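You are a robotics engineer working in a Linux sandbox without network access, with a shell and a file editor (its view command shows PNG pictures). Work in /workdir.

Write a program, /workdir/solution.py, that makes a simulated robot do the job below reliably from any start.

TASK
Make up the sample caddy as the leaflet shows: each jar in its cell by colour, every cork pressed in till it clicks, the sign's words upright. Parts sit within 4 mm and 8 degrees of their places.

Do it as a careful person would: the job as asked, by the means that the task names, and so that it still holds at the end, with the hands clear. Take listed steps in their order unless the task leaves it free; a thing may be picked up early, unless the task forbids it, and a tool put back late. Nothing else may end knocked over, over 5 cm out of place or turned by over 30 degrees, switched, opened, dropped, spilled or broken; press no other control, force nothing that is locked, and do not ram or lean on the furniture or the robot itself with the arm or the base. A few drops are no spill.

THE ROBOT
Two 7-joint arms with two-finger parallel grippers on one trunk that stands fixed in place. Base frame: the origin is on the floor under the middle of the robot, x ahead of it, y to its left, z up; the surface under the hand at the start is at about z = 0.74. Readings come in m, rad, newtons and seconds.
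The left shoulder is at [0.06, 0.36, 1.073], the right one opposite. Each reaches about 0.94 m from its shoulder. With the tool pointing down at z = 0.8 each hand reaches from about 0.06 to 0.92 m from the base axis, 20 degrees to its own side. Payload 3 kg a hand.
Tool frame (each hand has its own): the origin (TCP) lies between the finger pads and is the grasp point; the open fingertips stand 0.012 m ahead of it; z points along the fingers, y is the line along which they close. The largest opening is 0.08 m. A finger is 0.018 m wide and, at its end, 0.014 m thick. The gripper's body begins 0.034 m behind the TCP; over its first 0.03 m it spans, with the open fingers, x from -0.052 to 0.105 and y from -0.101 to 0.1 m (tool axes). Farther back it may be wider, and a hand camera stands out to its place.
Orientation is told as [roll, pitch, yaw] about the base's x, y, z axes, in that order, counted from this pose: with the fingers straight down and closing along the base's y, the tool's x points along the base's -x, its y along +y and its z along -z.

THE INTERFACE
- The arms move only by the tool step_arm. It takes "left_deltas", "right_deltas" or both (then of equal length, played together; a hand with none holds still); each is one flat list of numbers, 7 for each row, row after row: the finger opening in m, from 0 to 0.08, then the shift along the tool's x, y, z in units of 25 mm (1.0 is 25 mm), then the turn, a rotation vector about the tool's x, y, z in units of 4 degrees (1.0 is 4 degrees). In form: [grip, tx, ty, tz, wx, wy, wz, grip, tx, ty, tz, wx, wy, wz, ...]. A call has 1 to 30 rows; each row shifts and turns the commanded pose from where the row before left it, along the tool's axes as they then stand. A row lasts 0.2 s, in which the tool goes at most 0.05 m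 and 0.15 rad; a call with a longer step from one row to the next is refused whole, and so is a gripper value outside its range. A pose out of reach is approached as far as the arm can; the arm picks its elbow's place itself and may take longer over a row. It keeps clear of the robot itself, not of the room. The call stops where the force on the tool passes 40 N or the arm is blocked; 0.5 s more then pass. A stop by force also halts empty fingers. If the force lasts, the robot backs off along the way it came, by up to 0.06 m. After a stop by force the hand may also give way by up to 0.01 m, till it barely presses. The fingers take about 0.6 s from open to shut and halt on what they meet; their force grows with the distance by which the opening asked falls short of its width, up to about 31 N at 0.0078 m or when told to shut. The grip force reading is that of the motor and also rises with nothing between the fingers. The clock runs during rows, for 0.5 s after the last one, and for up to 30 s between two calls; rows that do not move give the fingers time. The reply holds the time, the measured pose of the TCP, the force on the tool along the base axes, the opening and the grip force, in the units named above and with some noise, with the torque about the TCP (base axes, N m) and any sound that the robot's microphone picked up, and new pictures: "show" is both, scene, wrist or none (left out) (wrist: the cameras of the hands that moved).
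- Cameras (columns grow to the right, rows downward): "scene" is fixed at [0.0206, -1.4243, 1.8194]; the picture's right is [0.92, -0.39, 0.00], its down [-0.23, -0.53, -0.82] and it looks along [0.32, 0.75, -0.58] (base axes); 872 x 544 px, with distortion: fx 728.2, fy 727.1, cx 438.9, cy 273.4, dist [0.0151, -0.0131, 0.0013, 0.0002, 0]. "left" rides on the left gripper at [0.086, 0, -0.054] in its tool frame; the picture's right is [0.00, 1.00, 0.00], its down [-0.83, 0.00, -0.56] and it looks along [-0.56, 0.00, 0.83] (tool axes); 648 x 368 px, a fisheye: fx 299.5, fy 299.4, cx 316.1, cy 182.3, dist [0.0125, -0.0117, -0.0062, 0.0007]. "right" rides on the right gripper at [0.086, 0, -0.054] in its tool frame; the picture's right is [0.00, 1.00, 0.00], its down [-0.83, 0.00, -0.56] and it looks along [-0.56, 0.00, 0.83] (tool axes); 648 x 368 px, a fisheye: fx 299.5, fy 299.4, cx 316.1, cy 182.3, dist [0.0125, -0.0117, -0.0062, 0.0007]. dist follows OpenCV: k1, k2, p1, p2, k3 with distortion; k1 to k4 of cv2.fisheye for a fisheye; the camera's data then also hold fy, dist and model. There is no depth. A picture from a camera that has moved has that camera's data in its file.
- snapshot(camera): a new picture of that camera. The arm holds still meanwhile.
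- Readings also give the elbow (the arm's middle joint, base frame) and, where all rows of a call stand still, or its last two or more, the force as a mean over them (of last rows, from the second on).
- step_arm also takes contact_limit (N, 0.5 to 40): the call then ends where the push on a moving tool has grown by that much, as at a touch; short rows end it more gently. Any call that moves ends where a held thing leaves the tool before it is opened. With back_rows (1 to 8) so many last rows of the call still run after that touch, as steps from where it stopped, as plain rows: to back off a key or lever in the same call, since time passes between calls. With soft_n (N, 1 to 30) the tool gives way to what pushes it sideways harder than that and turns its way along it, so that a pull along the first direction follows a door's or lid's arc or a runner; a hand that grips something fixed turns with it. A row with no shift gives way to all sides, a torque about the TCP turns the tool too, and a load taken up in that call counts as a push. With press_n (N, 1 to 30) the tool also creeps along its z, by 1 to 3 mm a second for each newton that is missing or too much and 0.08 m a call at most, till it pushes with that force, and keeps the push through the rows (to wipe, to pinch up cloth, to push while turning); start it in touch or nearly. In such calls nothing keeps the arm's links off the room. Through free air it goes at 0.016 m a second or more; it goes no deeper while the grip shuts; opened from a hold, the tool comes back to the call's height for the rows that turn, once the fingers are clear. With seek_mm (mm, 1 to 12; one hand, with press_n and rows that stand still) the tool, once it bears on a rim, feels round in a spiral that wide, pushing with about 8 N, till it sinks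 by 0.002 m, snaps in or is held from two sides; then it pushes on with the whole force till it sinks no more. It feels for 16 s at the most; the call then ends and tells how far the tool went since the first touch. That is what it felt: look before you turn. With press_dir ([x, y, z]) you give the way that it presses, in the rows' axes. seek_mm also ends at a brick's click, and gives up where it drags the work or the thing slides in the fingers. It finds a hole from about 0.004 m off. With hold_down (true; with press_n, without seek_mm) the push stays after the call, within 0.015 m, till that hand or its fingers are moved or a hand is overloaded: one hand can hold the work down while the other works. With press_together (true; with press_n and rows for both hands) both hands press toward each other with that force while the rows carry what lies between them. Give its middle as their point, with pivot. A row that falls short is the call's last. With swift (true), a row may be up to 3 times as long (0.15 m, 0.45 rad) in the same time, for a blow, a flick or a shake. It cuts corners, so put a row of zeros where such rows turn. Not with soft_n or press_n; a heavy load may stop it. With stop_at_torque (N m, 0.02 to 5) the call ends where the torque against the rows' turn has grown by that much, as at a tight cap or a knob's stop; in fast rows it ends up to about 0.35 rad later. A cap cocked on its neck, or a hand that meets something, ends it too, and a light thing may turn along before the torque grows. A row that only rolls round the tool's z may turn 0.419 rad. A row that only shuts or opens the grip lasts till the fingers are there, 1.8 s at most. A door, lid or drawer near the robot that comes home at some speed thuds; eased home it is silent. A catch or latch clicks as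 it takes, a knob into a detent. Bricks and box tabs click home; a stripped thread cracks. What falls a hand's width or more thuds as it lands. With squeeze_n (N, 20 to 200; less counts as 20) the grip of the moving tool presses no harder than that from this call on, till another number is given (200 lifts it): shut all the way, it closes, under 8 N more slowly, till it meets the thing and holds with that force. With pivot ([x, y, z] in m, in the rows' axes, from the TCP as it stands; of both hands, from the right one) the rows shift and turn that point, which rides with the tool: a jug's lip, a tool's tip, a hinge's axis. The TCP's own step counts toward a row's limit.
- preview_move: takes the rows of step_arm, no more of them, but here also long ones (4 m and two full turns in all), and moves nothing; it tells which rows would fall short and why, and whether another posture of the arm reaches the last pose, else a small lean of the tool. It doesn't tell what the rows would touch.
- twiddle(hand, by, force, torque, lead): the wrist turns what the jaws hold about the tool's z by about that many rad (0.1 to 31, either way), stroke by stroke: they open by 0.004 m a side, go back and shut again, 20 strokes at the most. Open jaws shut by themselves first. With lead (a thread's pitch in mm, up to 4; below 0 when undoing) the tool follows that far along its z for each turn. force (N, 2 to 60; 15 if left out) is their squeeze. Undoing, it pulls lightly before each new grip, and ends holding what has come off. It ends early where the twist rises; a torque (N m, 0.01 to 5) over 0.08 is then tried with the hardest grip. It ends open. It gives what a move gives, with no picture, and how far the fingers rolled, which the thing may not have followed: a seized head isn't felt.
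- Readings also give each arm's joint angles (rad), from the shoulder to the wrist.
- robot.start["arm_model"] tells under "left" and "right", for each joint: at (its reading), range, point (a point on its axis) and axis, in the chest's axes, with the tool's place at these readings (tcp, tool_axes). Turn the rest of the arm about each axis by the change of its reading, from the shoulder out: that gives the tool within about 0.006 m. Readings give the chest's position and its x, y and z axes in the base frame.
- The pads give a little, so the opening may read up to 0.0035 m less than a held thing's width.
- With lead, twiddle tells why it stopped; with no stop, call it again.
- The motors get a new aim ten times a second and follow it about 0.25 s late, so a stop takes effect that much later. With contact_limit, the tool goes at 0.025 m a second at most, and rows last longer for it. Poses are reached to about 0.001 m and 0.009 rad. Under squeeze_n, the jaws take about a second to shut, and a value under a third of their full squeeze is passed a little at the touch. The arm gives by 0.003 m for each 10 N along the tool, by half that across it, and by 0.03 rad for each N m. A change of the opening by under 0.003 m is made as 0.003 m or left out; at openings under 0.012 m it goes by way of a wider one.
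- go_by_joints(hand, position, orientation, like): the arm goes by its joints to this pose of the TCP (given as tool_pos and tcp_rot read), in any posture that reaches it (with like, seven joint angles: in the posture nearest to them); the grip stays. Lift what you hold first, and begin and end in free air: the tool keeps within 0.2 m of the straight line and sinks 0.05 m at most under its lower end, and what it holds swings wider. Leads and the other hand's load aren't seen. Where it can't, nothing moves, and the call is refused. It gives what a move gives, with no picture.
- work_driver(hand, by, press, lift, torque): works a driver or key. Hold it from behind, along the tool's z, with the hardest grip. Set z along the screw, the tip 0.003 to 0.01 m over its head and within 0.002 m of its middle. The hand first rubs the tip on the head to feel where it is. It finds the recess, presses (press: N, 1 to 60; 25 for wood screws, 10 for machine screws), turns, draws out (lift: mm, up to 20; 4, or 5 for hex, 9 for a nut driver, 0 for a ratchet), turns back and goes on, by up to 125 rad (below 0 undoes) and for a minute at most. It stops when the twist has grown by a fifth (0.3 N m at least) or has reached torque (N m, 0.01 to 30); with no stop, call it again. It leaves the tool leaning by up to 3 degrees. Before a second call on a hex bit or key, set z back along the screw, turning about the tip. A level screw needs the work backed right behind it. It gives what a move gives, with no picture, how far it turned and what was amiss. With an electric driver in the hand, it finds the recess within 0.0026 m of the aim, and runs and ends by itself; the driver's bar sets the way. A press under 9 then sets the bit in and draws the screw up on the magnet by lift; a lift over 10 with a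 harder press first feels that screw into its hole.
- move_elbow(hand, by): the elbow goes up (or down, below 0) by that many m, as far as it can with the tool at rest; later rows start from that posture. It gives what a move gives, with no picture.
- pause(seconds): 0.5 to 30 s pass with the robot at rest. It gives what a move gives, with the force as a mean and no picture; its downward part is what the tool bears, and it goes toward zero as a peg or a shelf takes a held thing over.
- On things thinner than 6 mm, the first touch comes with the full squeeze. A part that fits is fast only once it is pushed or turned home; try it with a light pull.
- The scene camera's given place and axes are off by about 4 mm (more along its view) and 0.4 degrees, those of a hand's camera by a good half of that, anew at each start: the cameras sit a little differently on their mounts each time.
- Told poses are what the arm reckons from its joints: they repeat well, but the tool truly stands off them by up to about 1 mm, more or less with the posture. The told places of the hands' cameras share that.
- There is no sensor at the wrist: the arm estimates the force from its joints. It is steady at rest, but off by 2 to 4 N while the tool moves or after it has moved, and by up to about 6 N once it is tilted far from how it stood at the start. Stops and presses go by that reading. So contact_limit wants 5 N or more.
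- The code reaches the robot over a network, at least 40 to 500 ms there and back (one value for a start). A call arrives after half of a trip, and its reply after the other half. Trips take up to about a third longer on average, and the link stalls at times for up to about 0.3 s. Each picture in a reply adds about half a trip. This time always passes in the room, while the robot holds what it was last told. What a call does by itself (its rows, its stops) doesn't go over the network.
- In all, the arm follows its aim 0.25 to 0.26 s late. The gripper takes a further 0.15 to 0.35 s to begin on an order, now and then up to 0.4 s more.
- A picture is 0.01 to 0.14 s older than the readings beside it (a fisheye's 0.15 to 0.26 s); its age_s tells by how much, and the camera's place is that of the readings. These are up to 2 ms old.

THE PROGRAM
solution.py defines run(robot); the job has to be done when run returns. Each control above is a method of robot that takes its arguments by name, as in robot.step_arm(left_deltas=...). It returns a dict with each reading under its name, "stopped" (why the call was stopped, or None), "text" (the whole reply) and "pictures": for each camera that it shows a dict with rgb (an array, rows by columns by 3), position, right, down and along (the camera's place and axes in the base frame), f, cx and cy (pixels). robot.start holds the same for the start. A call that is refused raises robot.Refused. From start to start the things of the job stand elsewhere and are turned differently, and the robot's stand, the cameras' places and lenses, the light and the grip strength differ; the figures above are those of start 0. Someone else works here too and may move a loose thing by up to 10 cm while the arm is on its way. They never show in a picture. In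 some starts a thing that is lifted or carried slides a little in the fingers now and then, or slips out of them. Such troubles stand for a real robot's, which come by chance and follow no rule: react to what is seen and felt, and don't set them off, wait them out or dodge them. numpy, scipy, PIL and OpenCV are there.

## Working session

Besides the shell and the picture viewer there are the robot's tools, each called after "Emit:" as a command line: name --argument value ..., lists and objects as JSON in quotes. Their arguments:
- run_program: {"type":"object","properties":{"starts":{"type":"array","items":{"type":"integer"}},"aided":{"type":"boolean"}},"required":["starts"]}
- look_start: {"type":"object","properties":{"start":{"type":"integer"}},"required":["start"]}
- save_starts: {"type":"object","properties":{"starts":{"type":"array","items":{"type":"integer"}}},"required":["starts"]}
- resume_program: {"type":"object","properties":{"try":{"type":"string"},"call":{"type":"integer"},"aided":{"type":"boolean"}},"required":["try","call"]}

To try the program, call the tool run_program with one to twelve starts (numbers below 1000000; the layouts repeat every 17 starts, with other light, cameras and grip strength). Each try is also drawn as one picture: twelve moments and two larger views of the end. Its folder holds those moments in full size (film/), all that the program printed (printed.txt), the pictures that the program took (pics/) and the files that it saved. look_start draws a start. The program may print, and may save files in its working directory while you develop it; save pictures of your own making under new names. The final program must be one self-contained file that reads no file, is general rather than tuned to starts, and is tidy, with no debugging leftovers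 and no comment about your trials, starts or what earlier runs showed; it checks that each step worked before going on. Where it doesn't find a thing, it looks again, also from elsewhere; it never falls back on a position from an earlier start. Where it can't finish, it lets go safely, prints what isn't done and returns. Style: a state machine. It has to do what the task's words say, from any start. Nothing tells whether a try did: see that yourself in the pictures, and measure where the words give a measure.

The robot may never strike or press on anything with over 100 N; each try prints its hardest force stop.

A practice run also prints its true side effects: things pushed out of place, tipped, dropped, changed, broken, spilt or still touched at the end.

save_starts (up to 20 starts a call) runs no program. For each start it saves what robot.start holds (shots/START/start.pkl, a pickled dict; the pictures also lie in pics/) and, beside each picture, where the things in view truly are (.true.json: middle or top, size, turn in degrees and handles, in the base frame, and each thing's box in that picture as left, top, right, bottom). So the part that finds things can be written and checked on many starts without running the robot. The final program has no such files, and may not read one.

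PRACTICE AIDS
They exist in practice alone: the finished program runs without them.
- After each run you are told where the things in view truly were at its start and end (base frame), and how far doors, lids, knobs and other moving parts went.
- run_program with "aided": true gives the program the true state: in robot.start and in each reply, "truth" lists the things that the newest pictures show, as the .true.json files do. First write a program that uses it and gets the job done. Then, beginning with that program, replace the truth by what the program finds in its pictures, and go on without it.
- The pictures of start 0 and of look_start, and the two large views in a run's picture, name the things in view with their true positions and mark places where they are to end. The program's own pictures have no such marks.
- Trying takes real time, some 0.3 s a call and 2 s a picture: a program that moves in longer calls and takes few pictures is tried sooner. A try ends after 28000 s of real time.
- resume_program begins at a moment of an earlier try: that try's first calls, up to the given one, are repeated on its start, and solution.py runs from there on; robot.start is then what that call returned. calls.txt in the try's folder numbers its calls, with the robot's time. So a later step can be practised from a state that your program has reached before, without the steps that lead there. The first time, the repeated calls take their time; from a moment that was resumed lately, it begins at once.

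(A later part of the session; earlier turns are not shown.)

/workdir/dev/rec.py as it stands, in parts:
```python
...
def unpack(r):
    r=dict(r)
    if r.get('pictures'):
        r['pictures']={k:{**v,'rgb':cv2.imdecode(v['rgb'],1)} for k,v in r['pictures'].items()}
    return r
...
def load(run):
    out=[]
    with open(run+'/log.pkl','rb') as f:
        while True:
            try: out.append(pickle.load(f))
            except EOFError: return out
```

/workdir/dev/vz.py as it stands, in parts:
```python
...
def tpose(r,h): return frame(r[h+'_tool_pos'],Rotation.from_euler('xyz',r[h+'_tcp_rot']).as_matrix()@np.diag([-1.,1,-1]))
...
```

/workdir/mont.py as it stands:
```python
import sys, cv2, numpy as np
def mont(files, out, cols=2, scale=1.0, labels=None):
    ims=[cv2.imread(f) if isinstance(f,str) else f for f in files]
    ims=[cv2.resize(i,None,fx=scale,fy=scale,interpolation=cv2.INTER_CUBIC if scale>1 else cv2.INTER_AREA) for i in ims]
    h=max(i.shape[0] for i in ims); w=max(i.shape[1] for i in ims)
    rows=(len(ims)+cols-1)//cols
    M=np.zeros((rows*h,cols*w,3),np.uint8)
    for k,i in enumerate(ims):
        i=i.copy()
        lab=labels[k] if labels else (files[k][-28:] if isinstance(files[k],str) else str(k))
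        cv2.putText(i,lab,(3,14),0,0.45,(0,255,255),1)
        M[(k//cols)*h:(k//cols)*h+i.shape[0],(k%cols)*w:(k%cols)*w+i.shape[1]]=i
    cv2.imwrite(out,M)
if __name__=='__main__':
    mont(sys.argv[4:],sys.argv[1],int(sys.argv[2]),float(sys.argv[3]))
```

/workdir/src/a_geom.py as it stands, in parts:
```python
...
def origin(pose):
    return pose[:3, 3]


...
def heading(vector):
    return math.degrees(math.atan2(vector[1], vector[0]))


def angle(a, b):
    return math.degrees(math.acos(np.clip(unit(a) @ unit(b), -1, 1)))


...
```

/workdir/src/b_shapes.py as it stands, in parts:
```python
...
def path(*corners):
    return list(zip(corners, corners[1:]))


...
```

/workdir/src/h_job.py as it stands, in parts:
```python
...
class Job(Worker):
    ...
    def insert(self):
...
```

```bash
cd /workdir && cat dev/hook.py dev/fake.py dev/kin.py dev/kin_stubs.py dev/vz.py dev/build.sh dev/resume.sh; ls runs
```

```text
# ---- dev hook (appended to the program while developing)
import sys, os, time, traceback
sys.path.insert(0,'/workdir/dev')
from rec import Rec
_RESUME=None; _LOG=[None]; _T0=time.process_time(); _J=[None]
def log(*a):
    j=_J[0]; r=j.rig.robot if j else None
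    s='[%3d %5.1f c%.0f] '%(getattr(r,'n',0), j.rig.reply['time_s'] if j else 0, time.process_time()-_T0)+' '.join(str(x) for x in a)
    _LOG[0].write(s+'\n'); _LOG[0].flush()
def _f(v,n=1): return '['+' '.join('%.*f'%(n,x) for x in np.ravel(v))+']'
def _p(P): return 'None' if P is None else _f(origin(P)*1000)+' tilt %.1f yaw %.1f'%(angle(P[:3,2],Z),heading(P[:,0]))
def _true(thing):
    j=_J[0]; key={'caddy':'caddy','jar':'jar','cork':'cork','spoon':'spoon','sign':'sign','divider':'divider'}
    k=[v for kk,v in key.items() if kk in thing.name.split(' of ')[0]]
    tr=[t for t in j.rig.reply.get('truth',[]) if k and k[0] in t['name']]
    if not tr: return ''
    t=min(tr,key=lambda t:np.linalg.norm(thing.centre-t['centre'])); d=(thing.centre-t['centre'])*1000
    return ' | vs truth %s tilt %s yaw %s'%(_f(d),t['tilt'],t['yaw']) if np.linalg.norm(d)<40 else ''
def _wrap(owner,name,after=None,before=None):
    f=getattr(owner,name) if not isinstance(owner,dict) else owner[name]
    def g(*a,**k):
        c=before(*a,**k) if before else None
        r=f(*a,**k)
        if after: after(r,c,*a,**k)
        return r
    if isinstance(owner,dict): owner[name]=g
    else: setattr(owner,name,g)
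def _play(r,c,rig,ways,look=False,**o):
    t=rig.reply; ex=[l for l in t['text'].split('\n') if not l.startswith(('time_s','left_','right_','chest','left joints','right joints','pictures','stops so far'))]
    for arm,w in ways.items():
        log('  play',arm.side[0],len(w),'L' if look else '',{k:v for k,v in o.items() if k!='press_dir'} or '',_f(origin(arm.pose)*1000),'err',_f((origin(arm.pose)-origin(arm.aim))*1000),_f(np.degrees(rotation_vector(arm.pose[:3,:3]@arm.aim[:3,:3].T)),2),'w %.1f'%(arm.width*1000),'F',t[arm.side+'_ft_force'],_true(arm.load) if arm.load else '')
    ex=[l[:110].replace('the force on the tool changed by as much as was asked;','TOUCH').split(' the commanded pose')[0] for l in ex if l]
    if ex: log('    TEXT',ex)
_wrap(Rig,'play',_play)
_wrap(globals(),'settle',lambda r,c,shape,pose,*a,**k: log('    settle %.2f'%r[0],_p(r[1]),'moved',_f((origin(r[1])-origin(pose))*1000)))
_wrap(globals(),'find_round',lambda r,c,*a,**k: log('    round',_f([x[0] for x in r],2),_p(best(r)[1])))
_wrap(globals(),'fit_mount',lambda r,c,*a,**k: log('    mount',_f(origin(r[0])*1000,2),_f(np.degrees(rotation_vector(r[0][:3,:3])),2),_p(r[1])))
_wrap(globals(),'find_corks',lambda r,c,*a,**k: [log('    cork %.2f'%s,_p(P)) for s,P in r])
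def _sl(r,c,j,arm,views,*a,**k):
    d=inverse(c); log('  see_load',arm.load.name,'score %.2f'%match(*arm.load.body,views,others=j.near(arm.load))[0],'slid',_f((apply(arm.hold,arm.load.shape.centre)-apply(c,arm.load.shape.centre))*1000),_f(np.degrees(rotation_vector((arm.hold@d)[:3,:3]))),_true(arm.load))
_wrap(Scene,'see_load',_sl,lambda j,arm,*a,**k: arm.hold)
_wrap(Scene,'see_round',lambda r,c,j,t,*a,**k: log('  see_round',t.name,r,_p(t.pose),_true(t)))
_wrap(Scene,'see_caddy',lambda r,c,j,*a,**k: log('  see_caddy',_true(j.caddy)))
for _n in ('tamp','pass_sign','sink','watch'):
    if hasattr(Job,_n): _wrap(Job,_n,lambda r,c,*a,_n=_n,**k: log('  <',_n,r if _n=='tamp' else ''),lambda *a,_n=_n,**k: log('  >',_n))
for _s in State:
    _n=_s.name.lower()
    if hasattr(Job,_n) and _n!='choose': _wrap(Job,_n,None,lambda j,_n=_n: log('==',_n,j.part.name if j.part else ''))
_ti=Trouble.__init__
def _tinit(s,*a): log('TROUBLE',*a); _ti(s,*a)
Trouble.__init__=_tinit
def run(robot,logfile='log.txt'):
    _LOG[0]=open(logfile,'w')
    j=Job(Rec(robot,_RESUME) if logfile=='log.txt' else robot); _J[0]=j
    try: j.run()
    except Exception:
        log(traceback.format_exc()); print('EXC',traceback.format_exc().splitlines()[-1][:200])
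    log('END')
"""dev: a kinematic stand-in that replays recorded survey pictures, to catch errors before a run"""
import sys; sys.path.insert(0,'/workdir/dev')
from rec import load,unpack
class Done(BaseException): pass
class Replay:
    class Refused(Exception): pass
    def __init__(s,run,upto=None):
        s.L=load(run); s.start=unpack(s.L[0][2]); s.n=0; s.upto=upto or len(s.L)-1
    def __getattr__(s,name):
        def call(**kw):
            if s.n>=s.upto: raise Done()
            s.n+=1; n,k,r,t=s.L[s.n]
            if n!=name: print('replay diverged at',s.n,n,name); raise Done()
            if 'refused' in r: raise s.Refused(r['refused'])
            return unpack(r)
        return call
def replay(run,upto=None,src=None,extra=None,logfile='/tmp/replay.txt'):
    g={'__name__':'sol'}; src=src or '/workdir/solution.py'
    exec(compile(open(src).read(),src,'exec'),g)
    if extra: extra(g)
    try: g['run'](Replay(run,upto),logfile)
    except Done: pass
    return g
"""dev: recorded survey, then a perfect kinematic robot with blind perception; catches planning errors"""
import sys,os; sys.path.insert(0,'/workdir/dev'); os.environ['OPENBLAS_NUM_THREADS']='1'
import numpy as np, copy
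from scipy.spatial.transform import Rotation as R
from rec import load,unpack
class Kin:
    class Refused(Exception): pass
    def __init__(s,run,upto,g):
        s.L=load(run)[:upto+1]; s.start=unpack(s.L[0][2]); s.n=0; s.upto=upto; s.g=g; s.shut={'left':0,'right':0}; s.r=None; s.rows=0; s.was={}
    def pose(s,h): return s.g['frame'](s.r[h+'_tool_pos'],R.from_euler('xyz',s.r[h+'_tcp_rot']).as_matrix()@np.diag([-1.,1,-1]))
    def pic(s,h):
        p=dict(s.start['pictures'][h]); c=s.pose(h)@s.cit[h]
        p.update(position=c[:3,3],right=c[:3,0],down=c[:3,1],along=c[:3,2]); return p
    def snapshot(s,camera): return {'pictures':{camera:s.pic(camera)}}
    def step_arm(s,**k):
        s.n+=1
        if s.n<=s.upto:
            s.r=unpack(s.L[s.n][2]); s.cit={a.side:a.camera_in_tool for a in s.g['_J'][0].rig.arms}; return s.r
        r=s.r=dict(s.r); r['truth']=[]; r['text']=''; r['stopped']=None; r['pictures']={}
        for a in s.g['_J'][0].rig.arms:
            h=a.side
            if h+'_deltas' not in k: continue
            P=a.aim; rows=np.reshape(k[h+'_deltas'],(-1,7)); assert len(rows)<=30
            for w in rows:
                assert np.linalg.norm(w[1:4])<=2.0001 and np.linalg.norm(w[4:])*np.radians(4)<=.15, w
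                P=P@s.g['frame'](w[1:4]*.025,R.from_rotvec(np.radians(w[4:]*4)).as_matrix())
                if not a.reaches(P) and (a.stretch(P)>.715 or a.wrist_turn(P)>160 or a.stretch(P)<.25): s.g['log']('  !! UNREACH',h,P[:3,3].round(3),round(a.stretch(P),3),round(a.wrist_turn(P)))
            r[h+'_tool_pos']=list(P[:3,3]); r[h+'_tcp_rot']=list(R.from_matrix(P[:3,:3]@np.diag([-1.,1,-1])).as_euler('xyz'))
            r[h+'_gripper_width']=w[0] if w[0]>0 else s.shut[h]
            if w[0]>0 and s.was.get(h)==0: s.shut[h]=0
            s.was[h]=w[0]
            if 'show' in k: r['pictures'][h]=s.pic(h)
        r['time_s']+=len(rows)*.2+1
        if 'press_n' in k: r['text']='heard: snap'
        return r
def kin(run,upto=4,logfile='/tmp/kin.txt',extra=None):
    g={'__name__':'sol'}; src='/workdir/solution.py'; exec(compile(open(src).read(),src,'exec'),g)
    rb=Kin(run,upto,g); J=g['Job']
    exec(open('/workdir/dev/kin_stubs.py').read(),g|{'rb':rb,'g':g})
    if extra: extra(g)
    g['run'](rb,logfile); return g
if __name__=='__main__':
    for run in sys.argv[1:]:
        f='/tmp/kin_%s.txt'%run; g=kin('/workdir/runs/'+run,logfile=f)
        L=open(f).read().splitlines(); print(run,L[-1],'unreach',sum('UNREACH' in l for l in L),'standups',sum('== stand_up' in l for l in L),'troubles',sum('TROUBLE' in l for l in L))
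for n in ('see_caddy','see_rack','see_load'): setattr(Scene,n,lambda *a,**k: None)
def _sr(s,t,v):
    if angle(t.pose[:3,2],Z)<10: t.pose=shift(*t.centre[:2],s.ground_under(t.centre,0)[0]); return True
Scene.see_round=_sr
def _blind(name,val):
    f=g[name]
    g[name]=lambda shape,pose,views,*a,**k: f(shape,pose,views,*a,**k) if rb.n<=rb.upto or _S==[0] else val(pose)
_blind('settle',lambda p:(1,p)); _blind('fit',lambda p:p); _blind('match',lambda p:[1]); _blind('search',lambda p:(1,p[len(p)//2]))
g['fit_mount']=lambda shape,pose,views:(np.eye(4),pose)
_c=Job.close_on
def _close(j,arm,thing,grasp,widths,*a,**k):
    rb.shut[arm.side]=0.03 if thing.shape in (JAR,CORK) else np.mean(widths); return _c(j,arm,thing,grasp,widths,*a,**k)
Job.close_on=_close
_fc=g['find_corks']; _S=[]; _V=[]; _R=[]
_sv=Job.survey
def _survey(j):
    r=_sv(j); _V.append(j.scene.overview); _R.append([t.body for t in [j.scene.rack,j.scene.caddy,j.scene.sign,*j.scene.dividers]]); return r
Job.survey=_survey
def _corks(views,area,others=()):
    if not _S: _S.append(0); _S[0]=_fc(_V[0],area,others+_R[0])
    return _S[0]
g['find_corks']=_corks
_t=Job.tamp
Job.tamp=lambda *a: _t(*a)*0
import sys,glob,os,time
sys.path.insert(0,'/workdir'); sys.path.insert(0,'/workdir/dev')
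os.environ['OPENBLAS_NUM_THREADS']='1'
for f in sorted(glob.glob('/workdir/src/[a-z]_*.py')): exec(compile(open(f).read(),f,'exec'))
from rec import load,unpack
from mont import mont
np.set_printoptions(precision=4,suppress=True,linewidth=160)
def tpose(r,h): return frame(r[h+'_tool_pos'],Rotation.from_euler('xyz',r[h+'_tcp_rot']).as_matrix()@np.diag([-1.,1,-1]))
def views_of(r,mounts=None):
    r=unpack(r); bl=[(hand_shape(round(r[h+'_gripper_width']*1000)),tpose(r,h)) for h in ('left','right')]
    out=[]
    for h in ('left','right'):
        if h in (r.get('pictures') or {}):
            v=View(r['pictures'][h],np.eye(4) if mounts is None else mounts[h],bl); v.side=h; v.tool=tpose(r,h); out.append(v)
    return out
def draw(view,things,scale=2,crop=None,gain=1.3,others=(),rot=True):
    im=cv2.resize(np.clip(view.rgb[:,:,::-1]*gain,0,255).astype(np.uint8),None,fx=scale,fy=scale,interpolation=cv2.INTER_CUBIC)
    allp=[]
    for shape,pose in things:
        px=view.edges_of(shape,pose,others)[1]; allp.append(px)
        for u in px: cv2.circle(im,tuple(int(x*16) for x in (u+.5)*scale-.5),12,(255,255,0),-1,16,4)
    if crop:
        c=view.project(apply(things[0][1],things[0][0].centre)[None])[0]
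        w,h=crop if isinstance(crop,tuple) else (crop,crop)
        im=cv2.getRectSubPix(im,(int(w*scale),int(h*scale)),tuple(float(x) for x in np.round(c*scale)))
    return cv2.rotate(im,cv2.ROTATE_180) if rot else im
def truths(L,i=None):
    out={}
    for l in (L[:5] if i is None else [L[i]]):
        for t in l[2].get('truth',[]):
            if not any(n==t['name'] and np.linalg.norm(np.subtract(c,t['centre']))<.01 for n,c in out): out[(t['name'],tuple(t['centre']))]=t
    return list(out.values())
def ortho(view,z,xr,yr,res=.001,gain=1.2):
    xs=np.arange(xr[1],xr[0],-res); ys=np.arange(yr[1],yr[0],-res)
    P=np.stack(np.meshgrid(xs,ys,[z],indexing='ij'),-1)[:,:,0]
    return np.clip(sample(view.rgb[:,:,::-1].copy(),view.project(P))*gain,0,255).astype(np.uint8)
#!/bin/bash
cd /workdir; cat src/[a-z]_*.py > solution.py
if [ "$1" != final ]; then cat dev/hook.py >> solution.py; fi
if [ -n "$2" ]; then cat $2 >> solution.py; fi
python3 -m py_compile solution.py && wc -l solution.py
#!/bin/bash
# usage: resume.sh 008_start3 38
echo "_RESUME=('/workdir/runs/$1',$2)" > /tmp/res.py; bash /workdir/dev/build.sh dev /tmp/res.py
002_start15
003_start15
004_start15
005_start9
006_start16
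006_start9
007_start17
007_start18
007_start22
007_start27
008_start2
008_start3
009_start3
010_start3
011_start0
011_start11
011_start13
011_start16
011_start2
011_start4
011_start5
011_start9
```

```bash
cd /workdir && cat dev/rec.py && cat > /tmp/j.py <<'E'
exec(open('/workdir/dev/vz.py').read())
L=load('/workdir/runs/011_start11')
s=unpack(L[0][2])
for h in ('left','right'):
    m=s['arm_model'][h]
    for k,v in m.items(): print(h,k,np.array(v).round(4).tolist())
for i,l in enumerate(L):
    r=l[2]
    if 'left_joint angles' not in r: continue
    if l[1] and 'left_deltas' not in l[1]: continue
    P=tpose(r,'left')
    print(i,np.round(origin(P),3),'yaw %4.0f tilt %3.0f'%(heading(-P[:3,0]),angle(P[:3,2],-Z)),np.round(r['left_joint angles'],2),np.round(r['left_elbow'],2),r['stopped'] and r['stopped'][:30])
E
python3 /tmp/j.py
```

```text
"""dev only: records replies so that a run can be replayed offline"""
import pickle, time, cv2, numpy as np
def pack(r):
    r=dict(r)
    if r.get('pictures'):
        r['pictures']={k:{**v,'rgb':cv2.imencode('.png',np.asarray(v['rgb']),[cv2.IMWRITE_PNG_COMPRESSION,1])[1]} for k,v in r['pictures'].items()}
    return r
def unpack(r):
    r=dict(r)
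    if r.get('pictures'):
        r['pictures']={k:{**v,'rgb':cv2.imdecode(v['rgb'],1)} for k,v in r['pictures'].items()}
    return r
class Rec:
    def __init__(s,robot,resume=None):
        s._old=[]; start=robot.start
        if resume:
            s._old=[l for l in load(resume[0]) if 'refused' not in l[2]][:resume[1]+1]; start=unpack(s._old[0][2])
        s._r=robot; s.start=start; s.Refused=robot.Refused; s._f=open('log.pkl','wb'); s.n=0; s.last=start; s.diverged=[]
        pickle.dump(('start',{},pack(start),time.time()),s._f); s._f.flush()
    def __getattr__(s,name):
        f=getattr(s._r,name)
        def call(**kw):
            if s.n+1<len(s._old):
                s.n+=1; l=s._old[s.n]; pickle.dump(l,s._f); s._old[s.n]=None
                for k,v in kw.items():
                    if k.endswith('deltas') and (len(v)!=len(l[1].get(k,[])) or np.abs(np.subtract(v,l[1][k])).max()>.02): s.diverged.append(s.n); print('diverged',s.n) if len(s.diverged)<3 else 0
                s.last=unpack(l[2]); return s.last
            try: r=f(**kw)
            except s.Refused as e:
                pickle.dump((name,kw,{'refused':str(e)},time.time()),s._f); s._f.flush(); raise
            s.n+=1; s.last=r
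            pickle.dump((name,kw,pack(r),time.time()),s._f); s._f.flush()
            return r
        return call
def load(run):
    out=[]
    with open(run+'/log.pkl','rb') as f:
        while True:
            try: out.append(pickle.load(f))
            except EOFError: return out
left at [0.1504, -0.1503, 0.1141, 2.2021, 0.0194, 1.0894, 0.255]
left range [[-2.8623, 2.8623], [-1.7279, 1.7279], [-2.8623, 2.8623], [0.1047, 3.0369], [-2.8623, 2.8623], [-0.576, 3.1241], [-3.6477, 2.0769]]
left point [[0.06, 0.36, 0.0], [0.06, 0.36, 0.0], [0.0133, 0.3671, 0.3124], [0.092, 0.3456, 0.3247], [0.4579, 0.2488, 0.2198], [0.4579, 0.2488, 0.2198], [0.543, 0.2267, 0.1128]]
left axis [[0.0, 0.0, -1.0], [0.1499, 0.9887, 0.0], [0.1479, -0.0224, -0.9887], [0.2604, 0.9654, 0.0171], [-0.8576, 0.2231, 0.4635], [0.2517, 0.9678, -0.0001], [0.0005, -0.0001, 1.0]]Traceback (most recent call last):
  File "/tmp/j.py", line 6, in <module>
    for k,v in m.items(): print(h,k,np.array(v).round(4).tolist())
                                    ~~~~~~~~~~~~~~~~~^^^
numpy._core._exceptions._UFuncOutputCastingError: Cannot cast ufunc 'multiply' output from dtype('float64') to dtype('bool') with casting rule 'same_kind'
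```

```bash
cd /workdir && sed -i 's/print(h,k,np.array(v).round(4).tolist())/print(h,k,v)/' /tmp/j.py && python3 /tmp/j.py
```

```text
left at [0.15045, -0.15027, 0.11414, 2.20208, 0.01937, 1.08943, 0.25499]
left range [[-2.86234, 2.86234], [-1.72788, 1.72788], [-2.86234, 2.86234], [0.10472, 3.03687], [-2.86234, 2.86234], [-0.57596, 3.12414], [-3.64774, 2.07694]]
left point [[0.06, 0.36, 0.0], [0.06, 0.36, 0.0], [0.0133, 0.3671, 0.3124], [0.092, 0.3456, 0.3247], [0.4579, 0.2488, 0.2198], [0.4579, 0.2488, 0.2198], [0.543, 0.2267, 0.1128]]
left axis [[0.0, 0.0, -1.0], [0.1499, 0.9887, 0.0], [0.1479, -0.0224, -0.9887], [0.2604, 0.9654, 0.0171], [-0.8576, 0.2231, 0.4635], [0.2517, 0.9678, -0.0001], [0.0005, -0.0001, 1.0]]
left slides [False, False, False, False, False, False, False]
left tcp [0.5429, 0.2267, 0.0128]
left tool_axes [[-1.0, -0.0006, 0.0005], [-0.0006, 1.0, 0.0001], [-0.0005, 0.0001, -1.0]]
right at [0.17, -0.03037, 0.07749, 2.278, 0.00314, 0.89431, 0.24452]
right range [[-2.86234, 2.86234], [-1.72788, 1.72788], [-2.86234, 2.86234], [0.10472, 3.03687], [-2.86234, 2.86234], [-0.57596, 3.12414], [-3.64774, 2.07694]]
right point [[0.06, -0.36, 0.0], [0.06, -0.36, 0.0], [0.0505, -0.3616, 0.3159], [0.1305, -0.3414, 0.3184], [0.4709, -0.2559, 0.1421], [0.4709, -0.2559, 0.1421], [0.5562, -0.2345, 0.0351]]
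right axis [[0.0, 0.0, 1.0], [-0.1691, 0.9856, 0.0], [-0.0299, -0.0051, 0.9995], [-0.2448, 0.9696, -0.0023], [0.7562, 0.1894, -0.6264], [-0.2429, 0.9701, 0.0001], [-0.0004, 0.0, -1.0]]
right slides [False, False, False, False, False, False, False]
right tcp [0.5562, -0.2345, -0.0649]
right tool_axes [[-1.0, -0.0008, 0.0004], [-0.0008, 1.0, 0.0], [-0.0004, 0.0, -1.0]]
0 [0.543 0.227 1.086] yaw    0 tilt   0 [ 0.15 -0.15  0.11  2.2   0.02  1.09  0.26] [0.09 0.35 1.4 ] None
1 [0.48 0.12 1.  ] yaw   -0 tilt  12 [ 0.26 -0.01  0.23  2.24  0.11  1.1   0.42] [0.13 0.32 1.39] None
2 [0.7  0.12 1.  ] yaw   -0 tilt  12 [ 0.23  0.62  0.16  1.33 -0.02  1.39  0.36] [0.3  0.29 1.28] None
3 [0.701 0.4   1.   ] yaw   -0 tilt  12 [-0.08  0.47  0.03  1.56 -0.02  1.32 -0.05] [0.28 0.38 1.32] None
4 [0.48 0.4  1.  ] yaw   -0 tilt  12 [-0.1  -0.17  0.01  2.42 -0.02  1.1  -0.08] [0.09 0.36 1.4 ] None
5 [0.4  0.38 1.02] yaw  -60 tilt   0 [ 0.05 -0.6  -0.12  2.78 -0.08  0.96 -1.04] [-0.05  0.38  1.38] None
19 [ 0.422 -0.005  0.881] yaw -150 tilt   0 [ 0.61  0.22  0.17  2.35 -0.07  0.58 -1.78] [0.17 0.26 1.36] None
20 [ 0.432 -0.01   0.881] yaw  -75 tilt   0 [ 0.75  0.23  0.03  2.32 -0.01  0.59 -0.52] [0.17 0.25 1.36] None
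21 [0.438 0.001 0.881] yaw   10 tilt   0 [ 0.95  0.23 -0.19  2.33  0.08  0.59  0.88] [0.16 0.25 1.36] None
22 [0.4  0.38 1.02] yaw  -60 tilt   0 [ 0.56 -0.72 -0.63  2.76 -0.46  1.05 -0.74] [-0.05  0.48  1.36] None
38 [0.391 0.038 1.068] yaw  -85 tilt  25 [ 1.29 -0.46 -0.58  2.6   0.09  0.62 -0.83] [0.08 0.45 1.39] None
39 [0.461 0.082 1.094] yaw  -90 tilt  30 [ 1.35 -0.45 -0.81  2.45  0.18  0.74 -1.14] [0.1  0.46 1.38] None
40 [0.461 0.049 1.033] yaw  -90 tilt  30 [ 1.56 -0.3  -0.96  2.48  0.35  0.57 -1.26] [0.13 0.41 1.39] None
41 [0.461 0.033 1.007] yaw  -90 tilt  30 [ 1.68 -0.21 -1.05  2.47  0.5   0.52 -1.37] [0.13 0.38 1.39] None
42 [0.461 0.033 1.007] yaw  -90 tilt  30 [ 1.68 -0.21 -1.05  2.47  0.5   0.52 -1.37] [0.13 0.38 1.39] None
45 [0.4   0.38  1.019] yaw  -60 tilt   0 [ 0.56 -0.72 -0.63  2.76 -0.46  1.04 -0.74] [-0.05  0.49  1.35] None
106 [0.459 0.031 1.009] yaw  -90 tilt  30 [ 1.68 -0.21 -1.04  2.47  0.49  0.52 -1.36] [0.13 0.38 1.39] None
112 [0.46  0.031 1.009] yaw  -90 tilt  30 [ 1.67 -0.21 -1.04  2.47  0.49  0.52 -1.36] [0.13 0.38 1.39] None
113 [0.46  0.061 1.061] yaw  -90 tilt  30 [ 1.44 -0.38 -0.87  2.48  0.25  0.63 -1.18] [0.11 0.44 1.39] None
115 [0.617 0.475 0.874] yaw  -90 tilt  20 [ 2.06 -0.56 -2.31  2.08 -0.11  0.77 -1.8 ] [0.22 0.52 1.31] stopped in row 14 (left hand):
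116 [0.616 0.475 0.924] yaw  -90 tilt  20 [ 2.   -0.47 -2.24  2.07 -0.04  0.86 -1.82] [0.2  0.5  1.33] None
117 [0.627 0.501 0.865] yaw  -90 tilt  19 [ 2.13 -0.58 -2.41  2.02 -0.1   0.78 -1.85] [0.23 0.52 1.3 ] stopped in row 4 (left hand): 
118 [0.626 0.501 0.915] yaw  -90 tilt  19 [ 2.08 -0.49 -2.35  2.01 -0.04  0.88 -1.86] [0.21 0.51 1.32] None
119 [0.628 0.5   0.862] yaw  -90 tilt  19 [ 2.14 -0.59 -2.42  2.02 -0.1   0.77 -1.84] [0.23 0.52 1.3 ] None
120 [0.635 0.47  0.874] yaw  -30 tilt   0 [ 2.29 -0.5  -2.46  2.07 -0.47  0.73 -0.4 ] [0.24 0.48 1.32] None
121 [0.635 0.494 0.861] yaw  -45 tilt  13 [ 2.19 -0.64 -2.4   1.92 -0.32  0.92 -0.86] [0.24 0.52 1.29] stopped in row 6 (left hand): 
122 [0.635 0.493 0.911] yaw  -45 tilt  13 [ 2.13 -0.56 -2.33  1.91 -0.28  1.01 -0.87] [0.23 0.51 1.31] None
123 [0.635 0.496 0.859] yaw  -46 tilt  15 [ 2.19 -0.66 -2.4   1.9  -0.31  0.95 -0.88] [0.25 0.52 1.28] None
124 [0.636 0.476 0.873] yaw   14 tilt   0 [ 2.3  -0.5  -2.48  2.06 -0.46  0.72  0.36] [0.24 0.48 1.32] None
125 [0.635 0.487 0.865] yaw  -23 tilt   8 [ 2.11 -0.66 -2.3   1.97 -0.5   0.88 -0.33] [0.23 0.53 1.29] stopped in row 7 (left hand): 
126 [0.636 0.487 0.867] yaw  -23 tilt   8 [ 2.1  -0.65 -2.29  1.97 -0.49  0.88 -0.34] [0.23 0.53 1.29] stopped in row 2 (left hand): 
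127 [0.636 0.485 0.869] yaw  -27 tilt   9 [ 2.13 -0.64 -2.32  1.96 -0.46  0.88 -0.41] [0.24 0.53 1.29] stopped in row 2 (left hand): 
128 [0.636 0.485 0.918] yaw  -27 tilt   9 [ 2.06 -0.56 -2.23  1.96 -0.4   0.97 -0.44] [0.22 0.52 1.31] None
129 [0.636 0.49  0.891] yaw  -36 tilt  11 [ 2.11 -0.61 -2.3   1.94 -0.38  0.96 -0.64] [0.23 0.52 1.3 ] stopped in row 3 (left hand): 
130 [0.636 0.49  0.941] yaw  -36 tilt  11 [ 2.05 -0.54 -2.22  1.92 -0.33  1.04 -0.66] [0.21 0.51 1.32] None
131 [0.635 0.492 0.89 ] yaw  -43 tilt  13 [ 2.13 -0.62 -2.33  1.91 -0.33  0.99 -0.79] [0.23 0.52 1.3 ] stopped in row 4 (left hand): 
132 [0.635 0.492 0.94 ] yaw  -43 tilt  13 [ 2.07 -0.55 -2.25  1.89 -0.29  1.08 -0.81] [0.22 0.51 1.32] None
133 [0.635 0.494 0.872] yaw  -45 tilt  14 [ 2.13 -0.66 -2.33  1.9  -0.36  0.98 -0.83] [0.24 0.53 1.29] stopped in row 4 (left hand): 
134 [0.634 0.494 0.874] yaw  -45 tilt  14 [ 2.13 -0.66 -2.33  1.9  -0.36  0.98 -0.83] [0.24 0.53 1.29] stopped in row 2 (left hand): 
135 [0.635 0.494 0.869] yaw  -45 tilt  14 [ 2.18 -0.64 -2.38  1.9  -0.32  0.96 -0.86] [0.24 0.52 1.29] stopped in row 2 (left hand): 
136 [0.4  0.38 1.02] yaw  -60 tilt   0 [ 2.3   0.8  -2.36  2.74  0.59  1.11 -1.58] [-0.02  0.18  1.33] None
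```

```bash
cd /workdir && grep -n -A70 '== take red' runs/011_start11/log.txt | cut -c1-220 | head -90; python3 - <<'E'
import sys; sys.path.insert(0,'/workdir/dev')
from rec import load
L=load('/workdir/runs/011_start11')
for i in (115,117,121): print(L[i][2]['text'][:900]); print()
E
```

```text
194:[104 272.1 c11] == take red jar
195-[104 272.1 c11]   > pass_sign
196-[105 275.6 c11]   play r 11   [399.1 -379.8 1018.6] err [-0.9 0.2 -1.4] [0.03 0.05 0.22] w 80.0 F [0.5, 0.9, 1.0] 
197-[106 278.8 c11]   play l 10   [459.3 30.9 1008.7] err [-0.7 0.3 1.1] [0.05 -0.10 0.05] w 2.5 F [1.3, 0.9, -1.6]  | vs truth [-0.6 0.3 -0.4] tilt 0 yaw -90.0
198-[107 282.1 c11]   play r 10 L  [388.4 -35.9 1068.5] err [-1.1 0.6 -0.6] [-0.03 -0.10 -0.08] w 29.5 F [-0.1, 0.8, 1.1] 
199-[108 284.0 c11]   play r 3   [461.0 -77.5 1090.6] err [-1.3 0.4 -0.3] [0.13 -0.07 0.08] w 29.5 F [-1.2, 1.2, 1.5] 
200-[109 285.4 c11]   play r 2   [461.6 -42.7 1030.5] err [-0.7 0.0 0.1] [0.02 -0.07 0.08] w 29.5 F [-0.2, 1.3, 1.5] 
201-[110 287.5 c11]   play r 4  {'contact_limit': 9} [461.6 -26.7 1004.8] err [-0.8 1.0 0.3] [0.02 -0.07 0.08] w 29.5 F [0.0, -0.2, 1.2] 
202-[111 289.1 c11]   play r 1   [461.2 -27.0 1004.4] err [-1.2 0.7 -0.1] [0.02 -0.07 0.19] w 2.5 F [-2.9, 1.8, 1.6] 
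203-[112 290.7 c11]   play l 1   [459.8 31.2 1008.8] err [-0.2 0.6 1.2] [0.11 -0.10 0.16] w 29.5 F [-0.2, 0.9, -1.2] 
204-[113 292.0 c11]   play l 2   [459.7 61.4 1060.7] err [-0.3 0.8 1.2] [0.11 -0.15 0.30] w 29.5 F [1.1, -0.3, -0.4] 
205-[113 292.0 c11]   < pass_sign 
206-[114 295.1 c11]   play r 10   [399.9 -379.4 1019.4] err [-0.1 0.6 -0.6] [-0.06 -0.10 0.10] w 2.5 F [0.3, -0.3, 0.3]  | vs truth [0.3 1.1 -5.1] tilt 30 yaw -120.0
207-[115 299.7 c11]   play l 14 L  [616.8 475.1 874.3] err [0.0 0.0 0.0] [0.00 0.00 0.00] w 80.0 F [-0.2, -0.6, -0.9] 
208-[115 299.7 c11]     TEXT ['the left forearm leant on something, up to 30 N', 'stopped in row 14 (left hand): the arm was blocked (forearm on something outside);']
209-[115 299.7 c11] TROUBLE stopped in row 14 (left hand): the arm was blocked (forearm on something outside); the commanded pose is now the measured one
210-[115 299.7 c11] == recover red jar
211-[116 302.9 c11]   play l 6  {'contact_limit': 25} [616.5 474.9 924.0] err [-0.3 -0.2 -0.3] [0.00 -0.00 -0.11] w 80.0 F [1.4, -0.8, -0.9] 
212:[116 302.9 c11] == take red jar
213-[117 305.4 c12]   play l 3 L  [626.7 500.8 865.2] err [0.0 0.0 0.0] [0.00 0.00 0.00] w 80.0 F [0.8, -0.9, -2.0] 
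214-[117 305.4 c12]     TEXT ['the left forearm leant on something, up to 18 N', 'stopped in row 4 (left hand): the arm was blocked;']
215-[117 305.4 c12] TROUBLE stopped in row 4 (left hand): the arm was blocked; the commanded pose is now the measured one
216-[117 305.4 c12] == recover red jar
217-[118 308.6 c12]   play l 6  {'contact_limit': 25} [626.3 500.7 915.4] err [-0.4 -0.1 0.2] [0.11 -0.05 -0.10] w 80.0 F [-0.1, -1.0, -0.7] 
218:[118 308.6 c12] == take red jar
219-[119 310.5 c12]   play l 3 L  [627.5 500.4 861.9] err [0.3 -0.5 -0.1] [0.07 0.03 -0.20] w 80.0 F [0.5, -0.3, -0.3] 
220-[119 310.5 c12]     round [0.49 0.77 0.43] [627.3 464.4 747.8] tilt 20.2 yaw 90.0
221-[119 310.5 c12]     settle 0.46 [627.3 471.7 740.0] tilt 0.0 yaw 0.0 moved [-0.2 -3.1 0.0]
222-[119 310.5 c12]   see_round red jar False [627.3 464.4 747.8] tilt 20.2 yaw 90.0  | vs truth [-0.6 2.8 0.9] tilt 20 yaw -163.0
223-[120 314.0 c12]   play l 10 L  [635.0 470.3 874.1] err [-0.1 -0.1 0.7] [0.16 0.04 -0.20] w 80.0 F [0.3, 0.2, -1.5] 
224-[120 314.0 c12]     round [0.53 0.80 0.30] [627.1 464.0 746.5] tilt 19.6 yaw 90.0
225-[120 314.0 c12]     settle 0.44 [627.4 475.5 740.0] tilt 0.0 yaw 0.0 moved [0.1 1.4 0.0]
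226-[120 314.0 c12]   see_round red jar False [627.1 464.0 746.5] tilt 19.6 yaw 90.0  | vs truth [-0.7 2.1 -0.3] tilt 20 yaw -163.0
227-[121 317.4 c12]   play l 5 L  [634.9 493.8 860.7] err [0.0 0.0 0.0] [0.00 0.00 0.00] w 80.0 F [-0.3, 0.1, -0.3] 
228-[121 317.4 c12]     TEXT ['the left forearm leant on something, up to 19 N', 'stopped in row 6 (left hand): the arm was blocked (forearm on something outside);']
229-[121 317.4 c12] TROUBLE stopped in row 6 (left hand): the arm was blocked (forearm on something outside); the commanded pose is now the measured one
230-[121 317.4 c12] == recover red jar
231-[122 320.6 c12]   play l 6  {'contact_limit': 25} [635.0 493.2 910.9] err [0.1 -0.6 0.2] [0.08 -0.08 0.01] w 80.0 F [0.1, -1.2, -1.2] 
232:[122 320.6 c12] == take red jar
233-[123 322.6 c12]   play l 3 L  [635.3 496.3 858.7] err [-0.0 -0.1 -0.4] [-0.03 0.01 0.08] w 80.0 F [-0.7, 0.5, 0.3] 
234-[123 322.6 c13]     round [0.42 0.73 0.29] [627.0 464.2 746.7] tilt 19.7 yaw 90.0
235-[123 322.6 c13]     settle 0.44 [628.5 480.5 740.0] tilt 0.0 yaw 0.0 moved [1.6 6.2 0.0]
236-[123 322.6 c13]   see_round red jar False [627.0 464.2 746.7] tilt 19.7 yaw 90.0  | vs truth [-1.1 2.3 -0.0] tilt 20 yaw -163.0
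237-[124 326.1 c13]   play l 10 L  [635.5 476.1 872.8] err [0.0 -0.3 0.3] [0.11 0.03 -0.04] w 80.0 F [-1.1, 0.2, -1.2] 
238-[124 326.1 c13]     round [0.44 0.77 0.25] [626.5 464.0 746.1] tilt 19.4 yaw 90.0
239-[124 326.1 c13]     settle 0.40 [629.0 480.3 740.0] tilt 0.0 yaw 0.0 moved [2.2 6.3 0.0]
240-[124 326.1 c13]   see_round red jar False [626.5 464.0 746.1] tilt 19.4 yaw 90.0  | vs truth [-1.3 2.0 -0.6] tilt 20 yaw -163.0
241-[125 329.0 c13]   play l 10 L  [635.2 486.8 864.9] err [0.0 0.0 0.0] [0.00 0.00 0.00] w 80.0 F [0.2, 0.5, -0.8] 
242-[125 329.0 c13]     TEXT ['the left forearm leant on something, up to 14 N', 'stopped in row 7 (left hand): the arm was blocked (forearm on something outside);']
243-[125 329.0 c13] TROUBLE stopped in row 7 (left hand): the arm was blocked (forearm on something outside); the commanded pose is now the measured one
244-[125 329.0 c13] == recover red jar
245-[126 330.5 c13]   play l 6  {'contact_limit': 25} [635.5 486.8 867.1] err [0.0 0.0 0.0] [0.00 0.00 0.00] w 80.0 F [-0.1, -0.6, -0.6] 
246-[126 330.5 c13]     TEXT ['the left forearm leant on something, up to 20 N', 'stopped in row 2 (left hand): the arm was blocked;']
247:[126 330.5 c13] == take red jar
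248-[127 332.9 c13]   play l 5 L  [636.5 484.7 868.7] err [0.0 0.0 0.0] [0.00 0.00 0.00] w 80.0 F [-1.2, -0.8, -0.8] 
249-[127 332.9 c13]     TEXT ['the left forearm leant on something, up to 58 N', 'hardest press of base, trunk or arm so far: 55 N', 'stopped in row 2 (left hand): the arm was blocked (forearm on something outside);']
250-[127 332.9 c13] TROUBLE stopped in row 2 (left hand): the arm was blocked (forearm on something outside); the commanded pose is now the measured one
251-[127 332.9 c13] == recover red jar
252-[128 336.1 c13]   play l 6  {'contact_limit': 25} [636.3 485.3 917.8] err [-0.2 0.6 -0.9] [0.10 -0.05 -0.00] w 80.0 F [0.7, -0.4, -0.7] 
253-[128 336.1 c13]     TEXT ['hardest press of base, trunk or arm so far: 55 N']
254:[128 336.1 c13] == take red jar
255-[129 338.7 c14]   play l 4 L  [636.1 490.0 890.7] err [0.0 0.0 0.0] [0.00 0.00 0.00] w 80.0 F [0.5, 0.1, -0.1] 
256-[129 338.7 c14]     TEXT ['the left forearm leant on something, up to 29 N', 'hardest press of base, trunk or arm so far: 55 N', 'stopped in row 3 (left hand): the arm was blocked;']
257-[129 338.7 c14] TROUBLE stopped in row 3 (left hand): the arm was blocked; the commanded pose is now the measured one
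258-[129 338.7 c14] == recover red jar
259-[130 341.9 c14]   play l 6  {'contact_limit': 25} [636.1 489.8 941.0] err [0.0 -0.2 0.3] [0.09 -0.07 0.00] w 80.0 F [1.1, -0.4, -0.7] 
260-[130 341.9 c14]     TEXT ['hardest press of base, trunk or arm so far: 55 N']
261:[130 341.9 c14] == take red jar
262-[131 344.6 c14]   play l 4 L  [635.0 492.3 889.7] err [0.0 0.0 0.0] [0.00 0.00 0.00] w 80.0 F [-0.7, 0.5, 0.1] 
263-[131 344.6 c14]     TEXT ['the left forearm leant on something, up to 38 N', 'hardest press of base, trunk or arm so far: 55 N', 'stopped in row 4 (left hand): the arm was blocked;']
264-[131 344.6 c14] TROUBLE stopped in row 4 (left hand): the arm was blocked; the commanded pose is now the measured one
265-[131 344.6 c14] == recover red jar
266-[132 347.8 c14]   play l 6  {'contact_limit': 25} [635.0 492.4 940.0] err [0.0 0.1 0.3] [0.08 -0.08 0.01] w 80.0 F [1.2, 0.3, -0.4] 
267-[132 347.8 c14]     TEXT ['hardest press of base, trunk or arm so far: 55 N']
268:[132 347.8 c14] == take red jar
269-[133 349.8 c14]   play l 4 L  [634.8 494.0 872.5] err [0.0 0.0 0.0] [0.00 0.00 0.00] w 80.0 F [-0.4, -0.4, -0.5] 
270-[133 349.8 c14]     TEXT ['the left forearm leant on something, up to 24 N', 'hardest press of base, trunk or arm so far: 55 N', 'stopped in row 4 (left hand): the arm was blocked;']
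271-[133 349.8 c14] TROUBLE stopped in row 4 (left hand): the arm was blocked; the commanded pose is now the measured one
272-[133 349.8 c14] == recover red jar
273-[134 351.4 c14]   play l 6  {'contact_limit': 25} [634.5 494.0 874.4] err [0.0 0.0 0.0] [0.00 0.00 0.00] w 80.0 F [0.6, 0.2, -0.2] 
274-[134 351.4 c14]     TEXT ['the left forearm leant on something, up to 18 N', 'hardest press of base, trunk or arm so far: 55 N', 'stopped in row 2 (left hand): the arm was blocked;']
275:[134 351.4 c14] == take red jar
276-[135 353.7 c14]   play l 2 L  [635.2 494.3 869.3] err [0.0 0.0 0.0] [0.00 0.00 0.00] w 80.0 F [-0.5, 1.4, -1.3] 
277-[135 353.7 c14]     TEXT ['the left forearm leant on something, up to 41 N', 'hardest press of base, trunk or arm so far: 55 N', 'stopped in row 2 (left hand): the arm was blocked (forearm on something outside);']
278-[135 353.7 c14] TROUBLE stopped in row 2 (left hand): the arm was blocked (forearm on something outside); the commanded pose is now the measured one
279-[135 353.7 c14] == finish red jar
280-[136 356.8 c14]   play l 9   [400.5 379.6 1019.5] err [0.5 -0.4 -0.5] [0.31 0.04 0.01] w 80.0 F [0.1, 0.1, -1.0] 
281-[136 356.8 c14]     TEXT ['hardest press of base, trunk or arm so far: 55 N']
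282-[136 356.8 c14] END
time_s: 299.7
left_tool_pos: [0.6168, 0.4751, 0.8743]
left_tcp_rot: [0.002, -0.346, -1.576]
left_ft_force: [-0.2, -0.6, -0.9]
left_moment: [0.02, 0.07, 0.06]
left_gripper_width: 0.08
left_grip_force: 0.1
left_joint angles: [2.063, -0.565, -2.314, 2.082, -0.112, 0.771, -1.805]
left_elbow: [0.216, 0.522, 1.31]
right_tool_pos: [0.3996, -0.3792, 1.0194]
right_tcp_rot: [-0.002, 0.0, 1.049]
right_ft_force: [0.2, 0.8, 0.4]
right_moment: [-0.07, 0.07, 0.04]
right_gripper_width: 0.0025
right_grip_force: 33.1
right_joint angles: [0.08, -0.602, -0.14, 2.782, -0.098, 0.955, -1.03]
right_elbow: [-0.0501, -0.3802, 1.3799]
left joints allow a turn about the tool's z of: [2.443, -4.014]
the left forearm leant on something, up to 30 N
chest position: [0.0001, 0.0004, 1.0732]
chest axes: [[1.0, 0.0, 0.0], [0.0, 1.0, -0.0003], [0.0, 0.0003, 1.0]]
stops so far: 1
stopped in row 14 (left hand): the arm was b

time_s: 305.4
left_tool_pos: [0.6267, 0.5008, 0.8652]
left_tcp_rot: [0.001, -0.328, -1.572]
left_ft_force: [0.8, -0.9, -2.0]
left_mean force: [1.57, 2.76, -2.96]
left_moment: [0.0, 0.1, -0.01]
left_gripper_width: 0.08
left_grip_force: 0.0
left_joint angles: [2.133, -0.585, -2.414, 2.016, -0.098, 0.785, -1.848]
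left_elbow: [0.2268, 0.5218, 1.302]
right_tool_pos: [0.3994, -0.3795, 1.0193]
right_tcp_rot: [-0.002, -0.002, 1.049]
right_ft_force: [0.7, 0.4, 0.5]
right_mean force: [1.21, 1.09, 0.43]
right_moment: [0.06, 0.07, 0.01]
right_gripper_width: 0.0025
right_grip_force: 32.6
right_joint angles: [0.079, -0.602, -0.14, 2.784, -0.098, 0.956, -1.03]
right_elbow: [-0.0501, -0.3802, 1.3799]
left joints allow a turn about the tool's z of: [2.269, -4.014]
the left forearm leant on something, up to 18 N
chest position: [-0.0, 0.0003, 1.0732]
chest axes: [[1.0, 0.0, 0.0001], [0.0, 1.0, -0.0002], [

time_s: 317.4
left_tool_pos: [0.6349, 0.4938, 0.8607]
left_tcp_rot: [-0.227, -0.061, -0.79]
left_ft_force: [-0.3, 0.1, -0.3]
left_mean force: [-1.66, 3.16, -1.87]
left_moment: [-0.04, 0.03, -0.02]
left_gripper_width: 0.08
left_grip_force: 0.1
left_joint angles: [2.194, -0.644, -2.405, 1.918, -0.321, 0.923, -0.86]
left_elbow: [0.2441, 0.521, 1.289]
right_tool_pos: [0.3995, -0.3792, 1.0193]
right_tcp_rot: [-0.002, 0.0, 1.049]
right_ft_force: [0.0, 1.3, 0.7]
right_mean force: [-0.27, 2.02, 1.68]
right_moment: [-0.17, -0.08, -0.03]
right_gripper_width: 0.0025
right_grip_force: 33.1
right_joint angles: [0.08, -0.602, -0.14, 2.784, -0.098, 0.956, -1.03]
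right_elbow: [-0.0501, -0.3802, 1.3799]
left joints allow a turn about the tool's z of: [3.142, -3.142]
the left forearm leant on something, up to 19 N
chest position: [0.0001, 0.0004, 1.0732]
chest axes: [[1.0, 0.0, 0.0], [0.0, 1.0, -0.0003], 
```

```bash
cd /workdir && ls runs/011_start11 runs/011_start11/film; cat runs/011_start11/printed.txt | tail; ls shots | head -30; cat dev/lay.py
```

```text
runs/011_start11:
calls.txt
film
film.png
log.pkl
log.txt
pics
printed.txt
solution.py

runs/011_start11/film:
00_0s.png
01_22s.png
02_48s.png
03_71s.png
04_92s.png
05_114s.png
06_147s.png
07_180s.png
08_216s.png
09_254s.png
10_317s.png
11_357s.png
Giving up: stopped in row 2 (left hand): the arm was blocked (forearm on something outside); the commanded pose is now the measured one.
Not done: red jar, yellow jar, green jar, blue jar, orange jar, purple jar, cork of the red jar, cork of the yellow jar, cork of the green jar, cork of the blue jar, cork of the orange jar, cork of the purple jar, spoon, sign
0
1
10
11
12
13
14
15
16
2
3
4
5
6
7
8
9
import json,glob,numpy as np,cv2,sys
sys.path.insert(0,'/workdir')
from mont import mont
def truth(s):
    out={}
    for c in ('scene','left','right'):
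        d=json.load(open(f'/workdir/shots/{s}/pics/000_{c}.true.json'))
        for t in (d if isinstance(d,list) else d.get('things',d)): out[(t['name'],tuple(t['centre']))]=t
    return list(out.values())
if __name__=='__main__':
  ims=[]
  for s in range(17):
    im=np.full((300,480,3),255,np.uint8)
    P=lambda x,y:(int((0.65-y)*400-20),int((1.05-x)*400))
    for x in np.arange(.4,1.01,.1): cv2.line(im,P(x,.7),P(x,-.7),(230,230,230))
    for y in np.arange(-.5,.61,.1): cv2.line(im,P(.3,y),P(1.1,y),(230,230,230) if abs(y)>.01 else (150,150,150))
    j=0
    for t in truth(s):
        c=t['centre']; n=t['name']; a=np.radians(t['yaw'])
        if 'jar' in n:
            col=[(0,160,0),(0,220,220),(0,0,220),(160,0,160),(0,140,255),(220,80,0)][j%6]; j+=1
            cv2.circle(im,P(*c[:2]),9,col,-1 if t['tilt']<5 else 2)
        elif 'cork' in n: cv2.circle(im,P(*c[:2]),6,(60,110,160),-1 if t['tilt']<5 else 1); 
        else:
            u=np.array([np.cos(a),np.sin(a)])*t['size'][0]/2; v=np.array([-np.sin(a),np.cos(a)])*t['size'][1]/2
            q=[np.array(c[:2])+i*u+k*v for i,k in ((1,1),(1,-1),(-1,-1),(-1,1))]
            cv2.polylines(im,[np.array([P(*p) for p in q])],True,(0,0,0),1)
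            if 'caddy' in n: cv2.circle(im,P(*(np.array(c[:2])+u*.82)),2,(0,0,255),-1)
        if t['tilt']>5: cv2.putText(im,str(t['tilt']),P(c[0],c[1]-.025),0,.35,(0,0,255))
    cv2.putText(im,str(s),(5,290),0,.7,(0,0,0),2); cv2.rectangle(im,(0,0),(479,299),(0,0,0))
    ims.append(im)
  mont(ims,'/workdir/v/a.png',4,0.95,['']*17)
```

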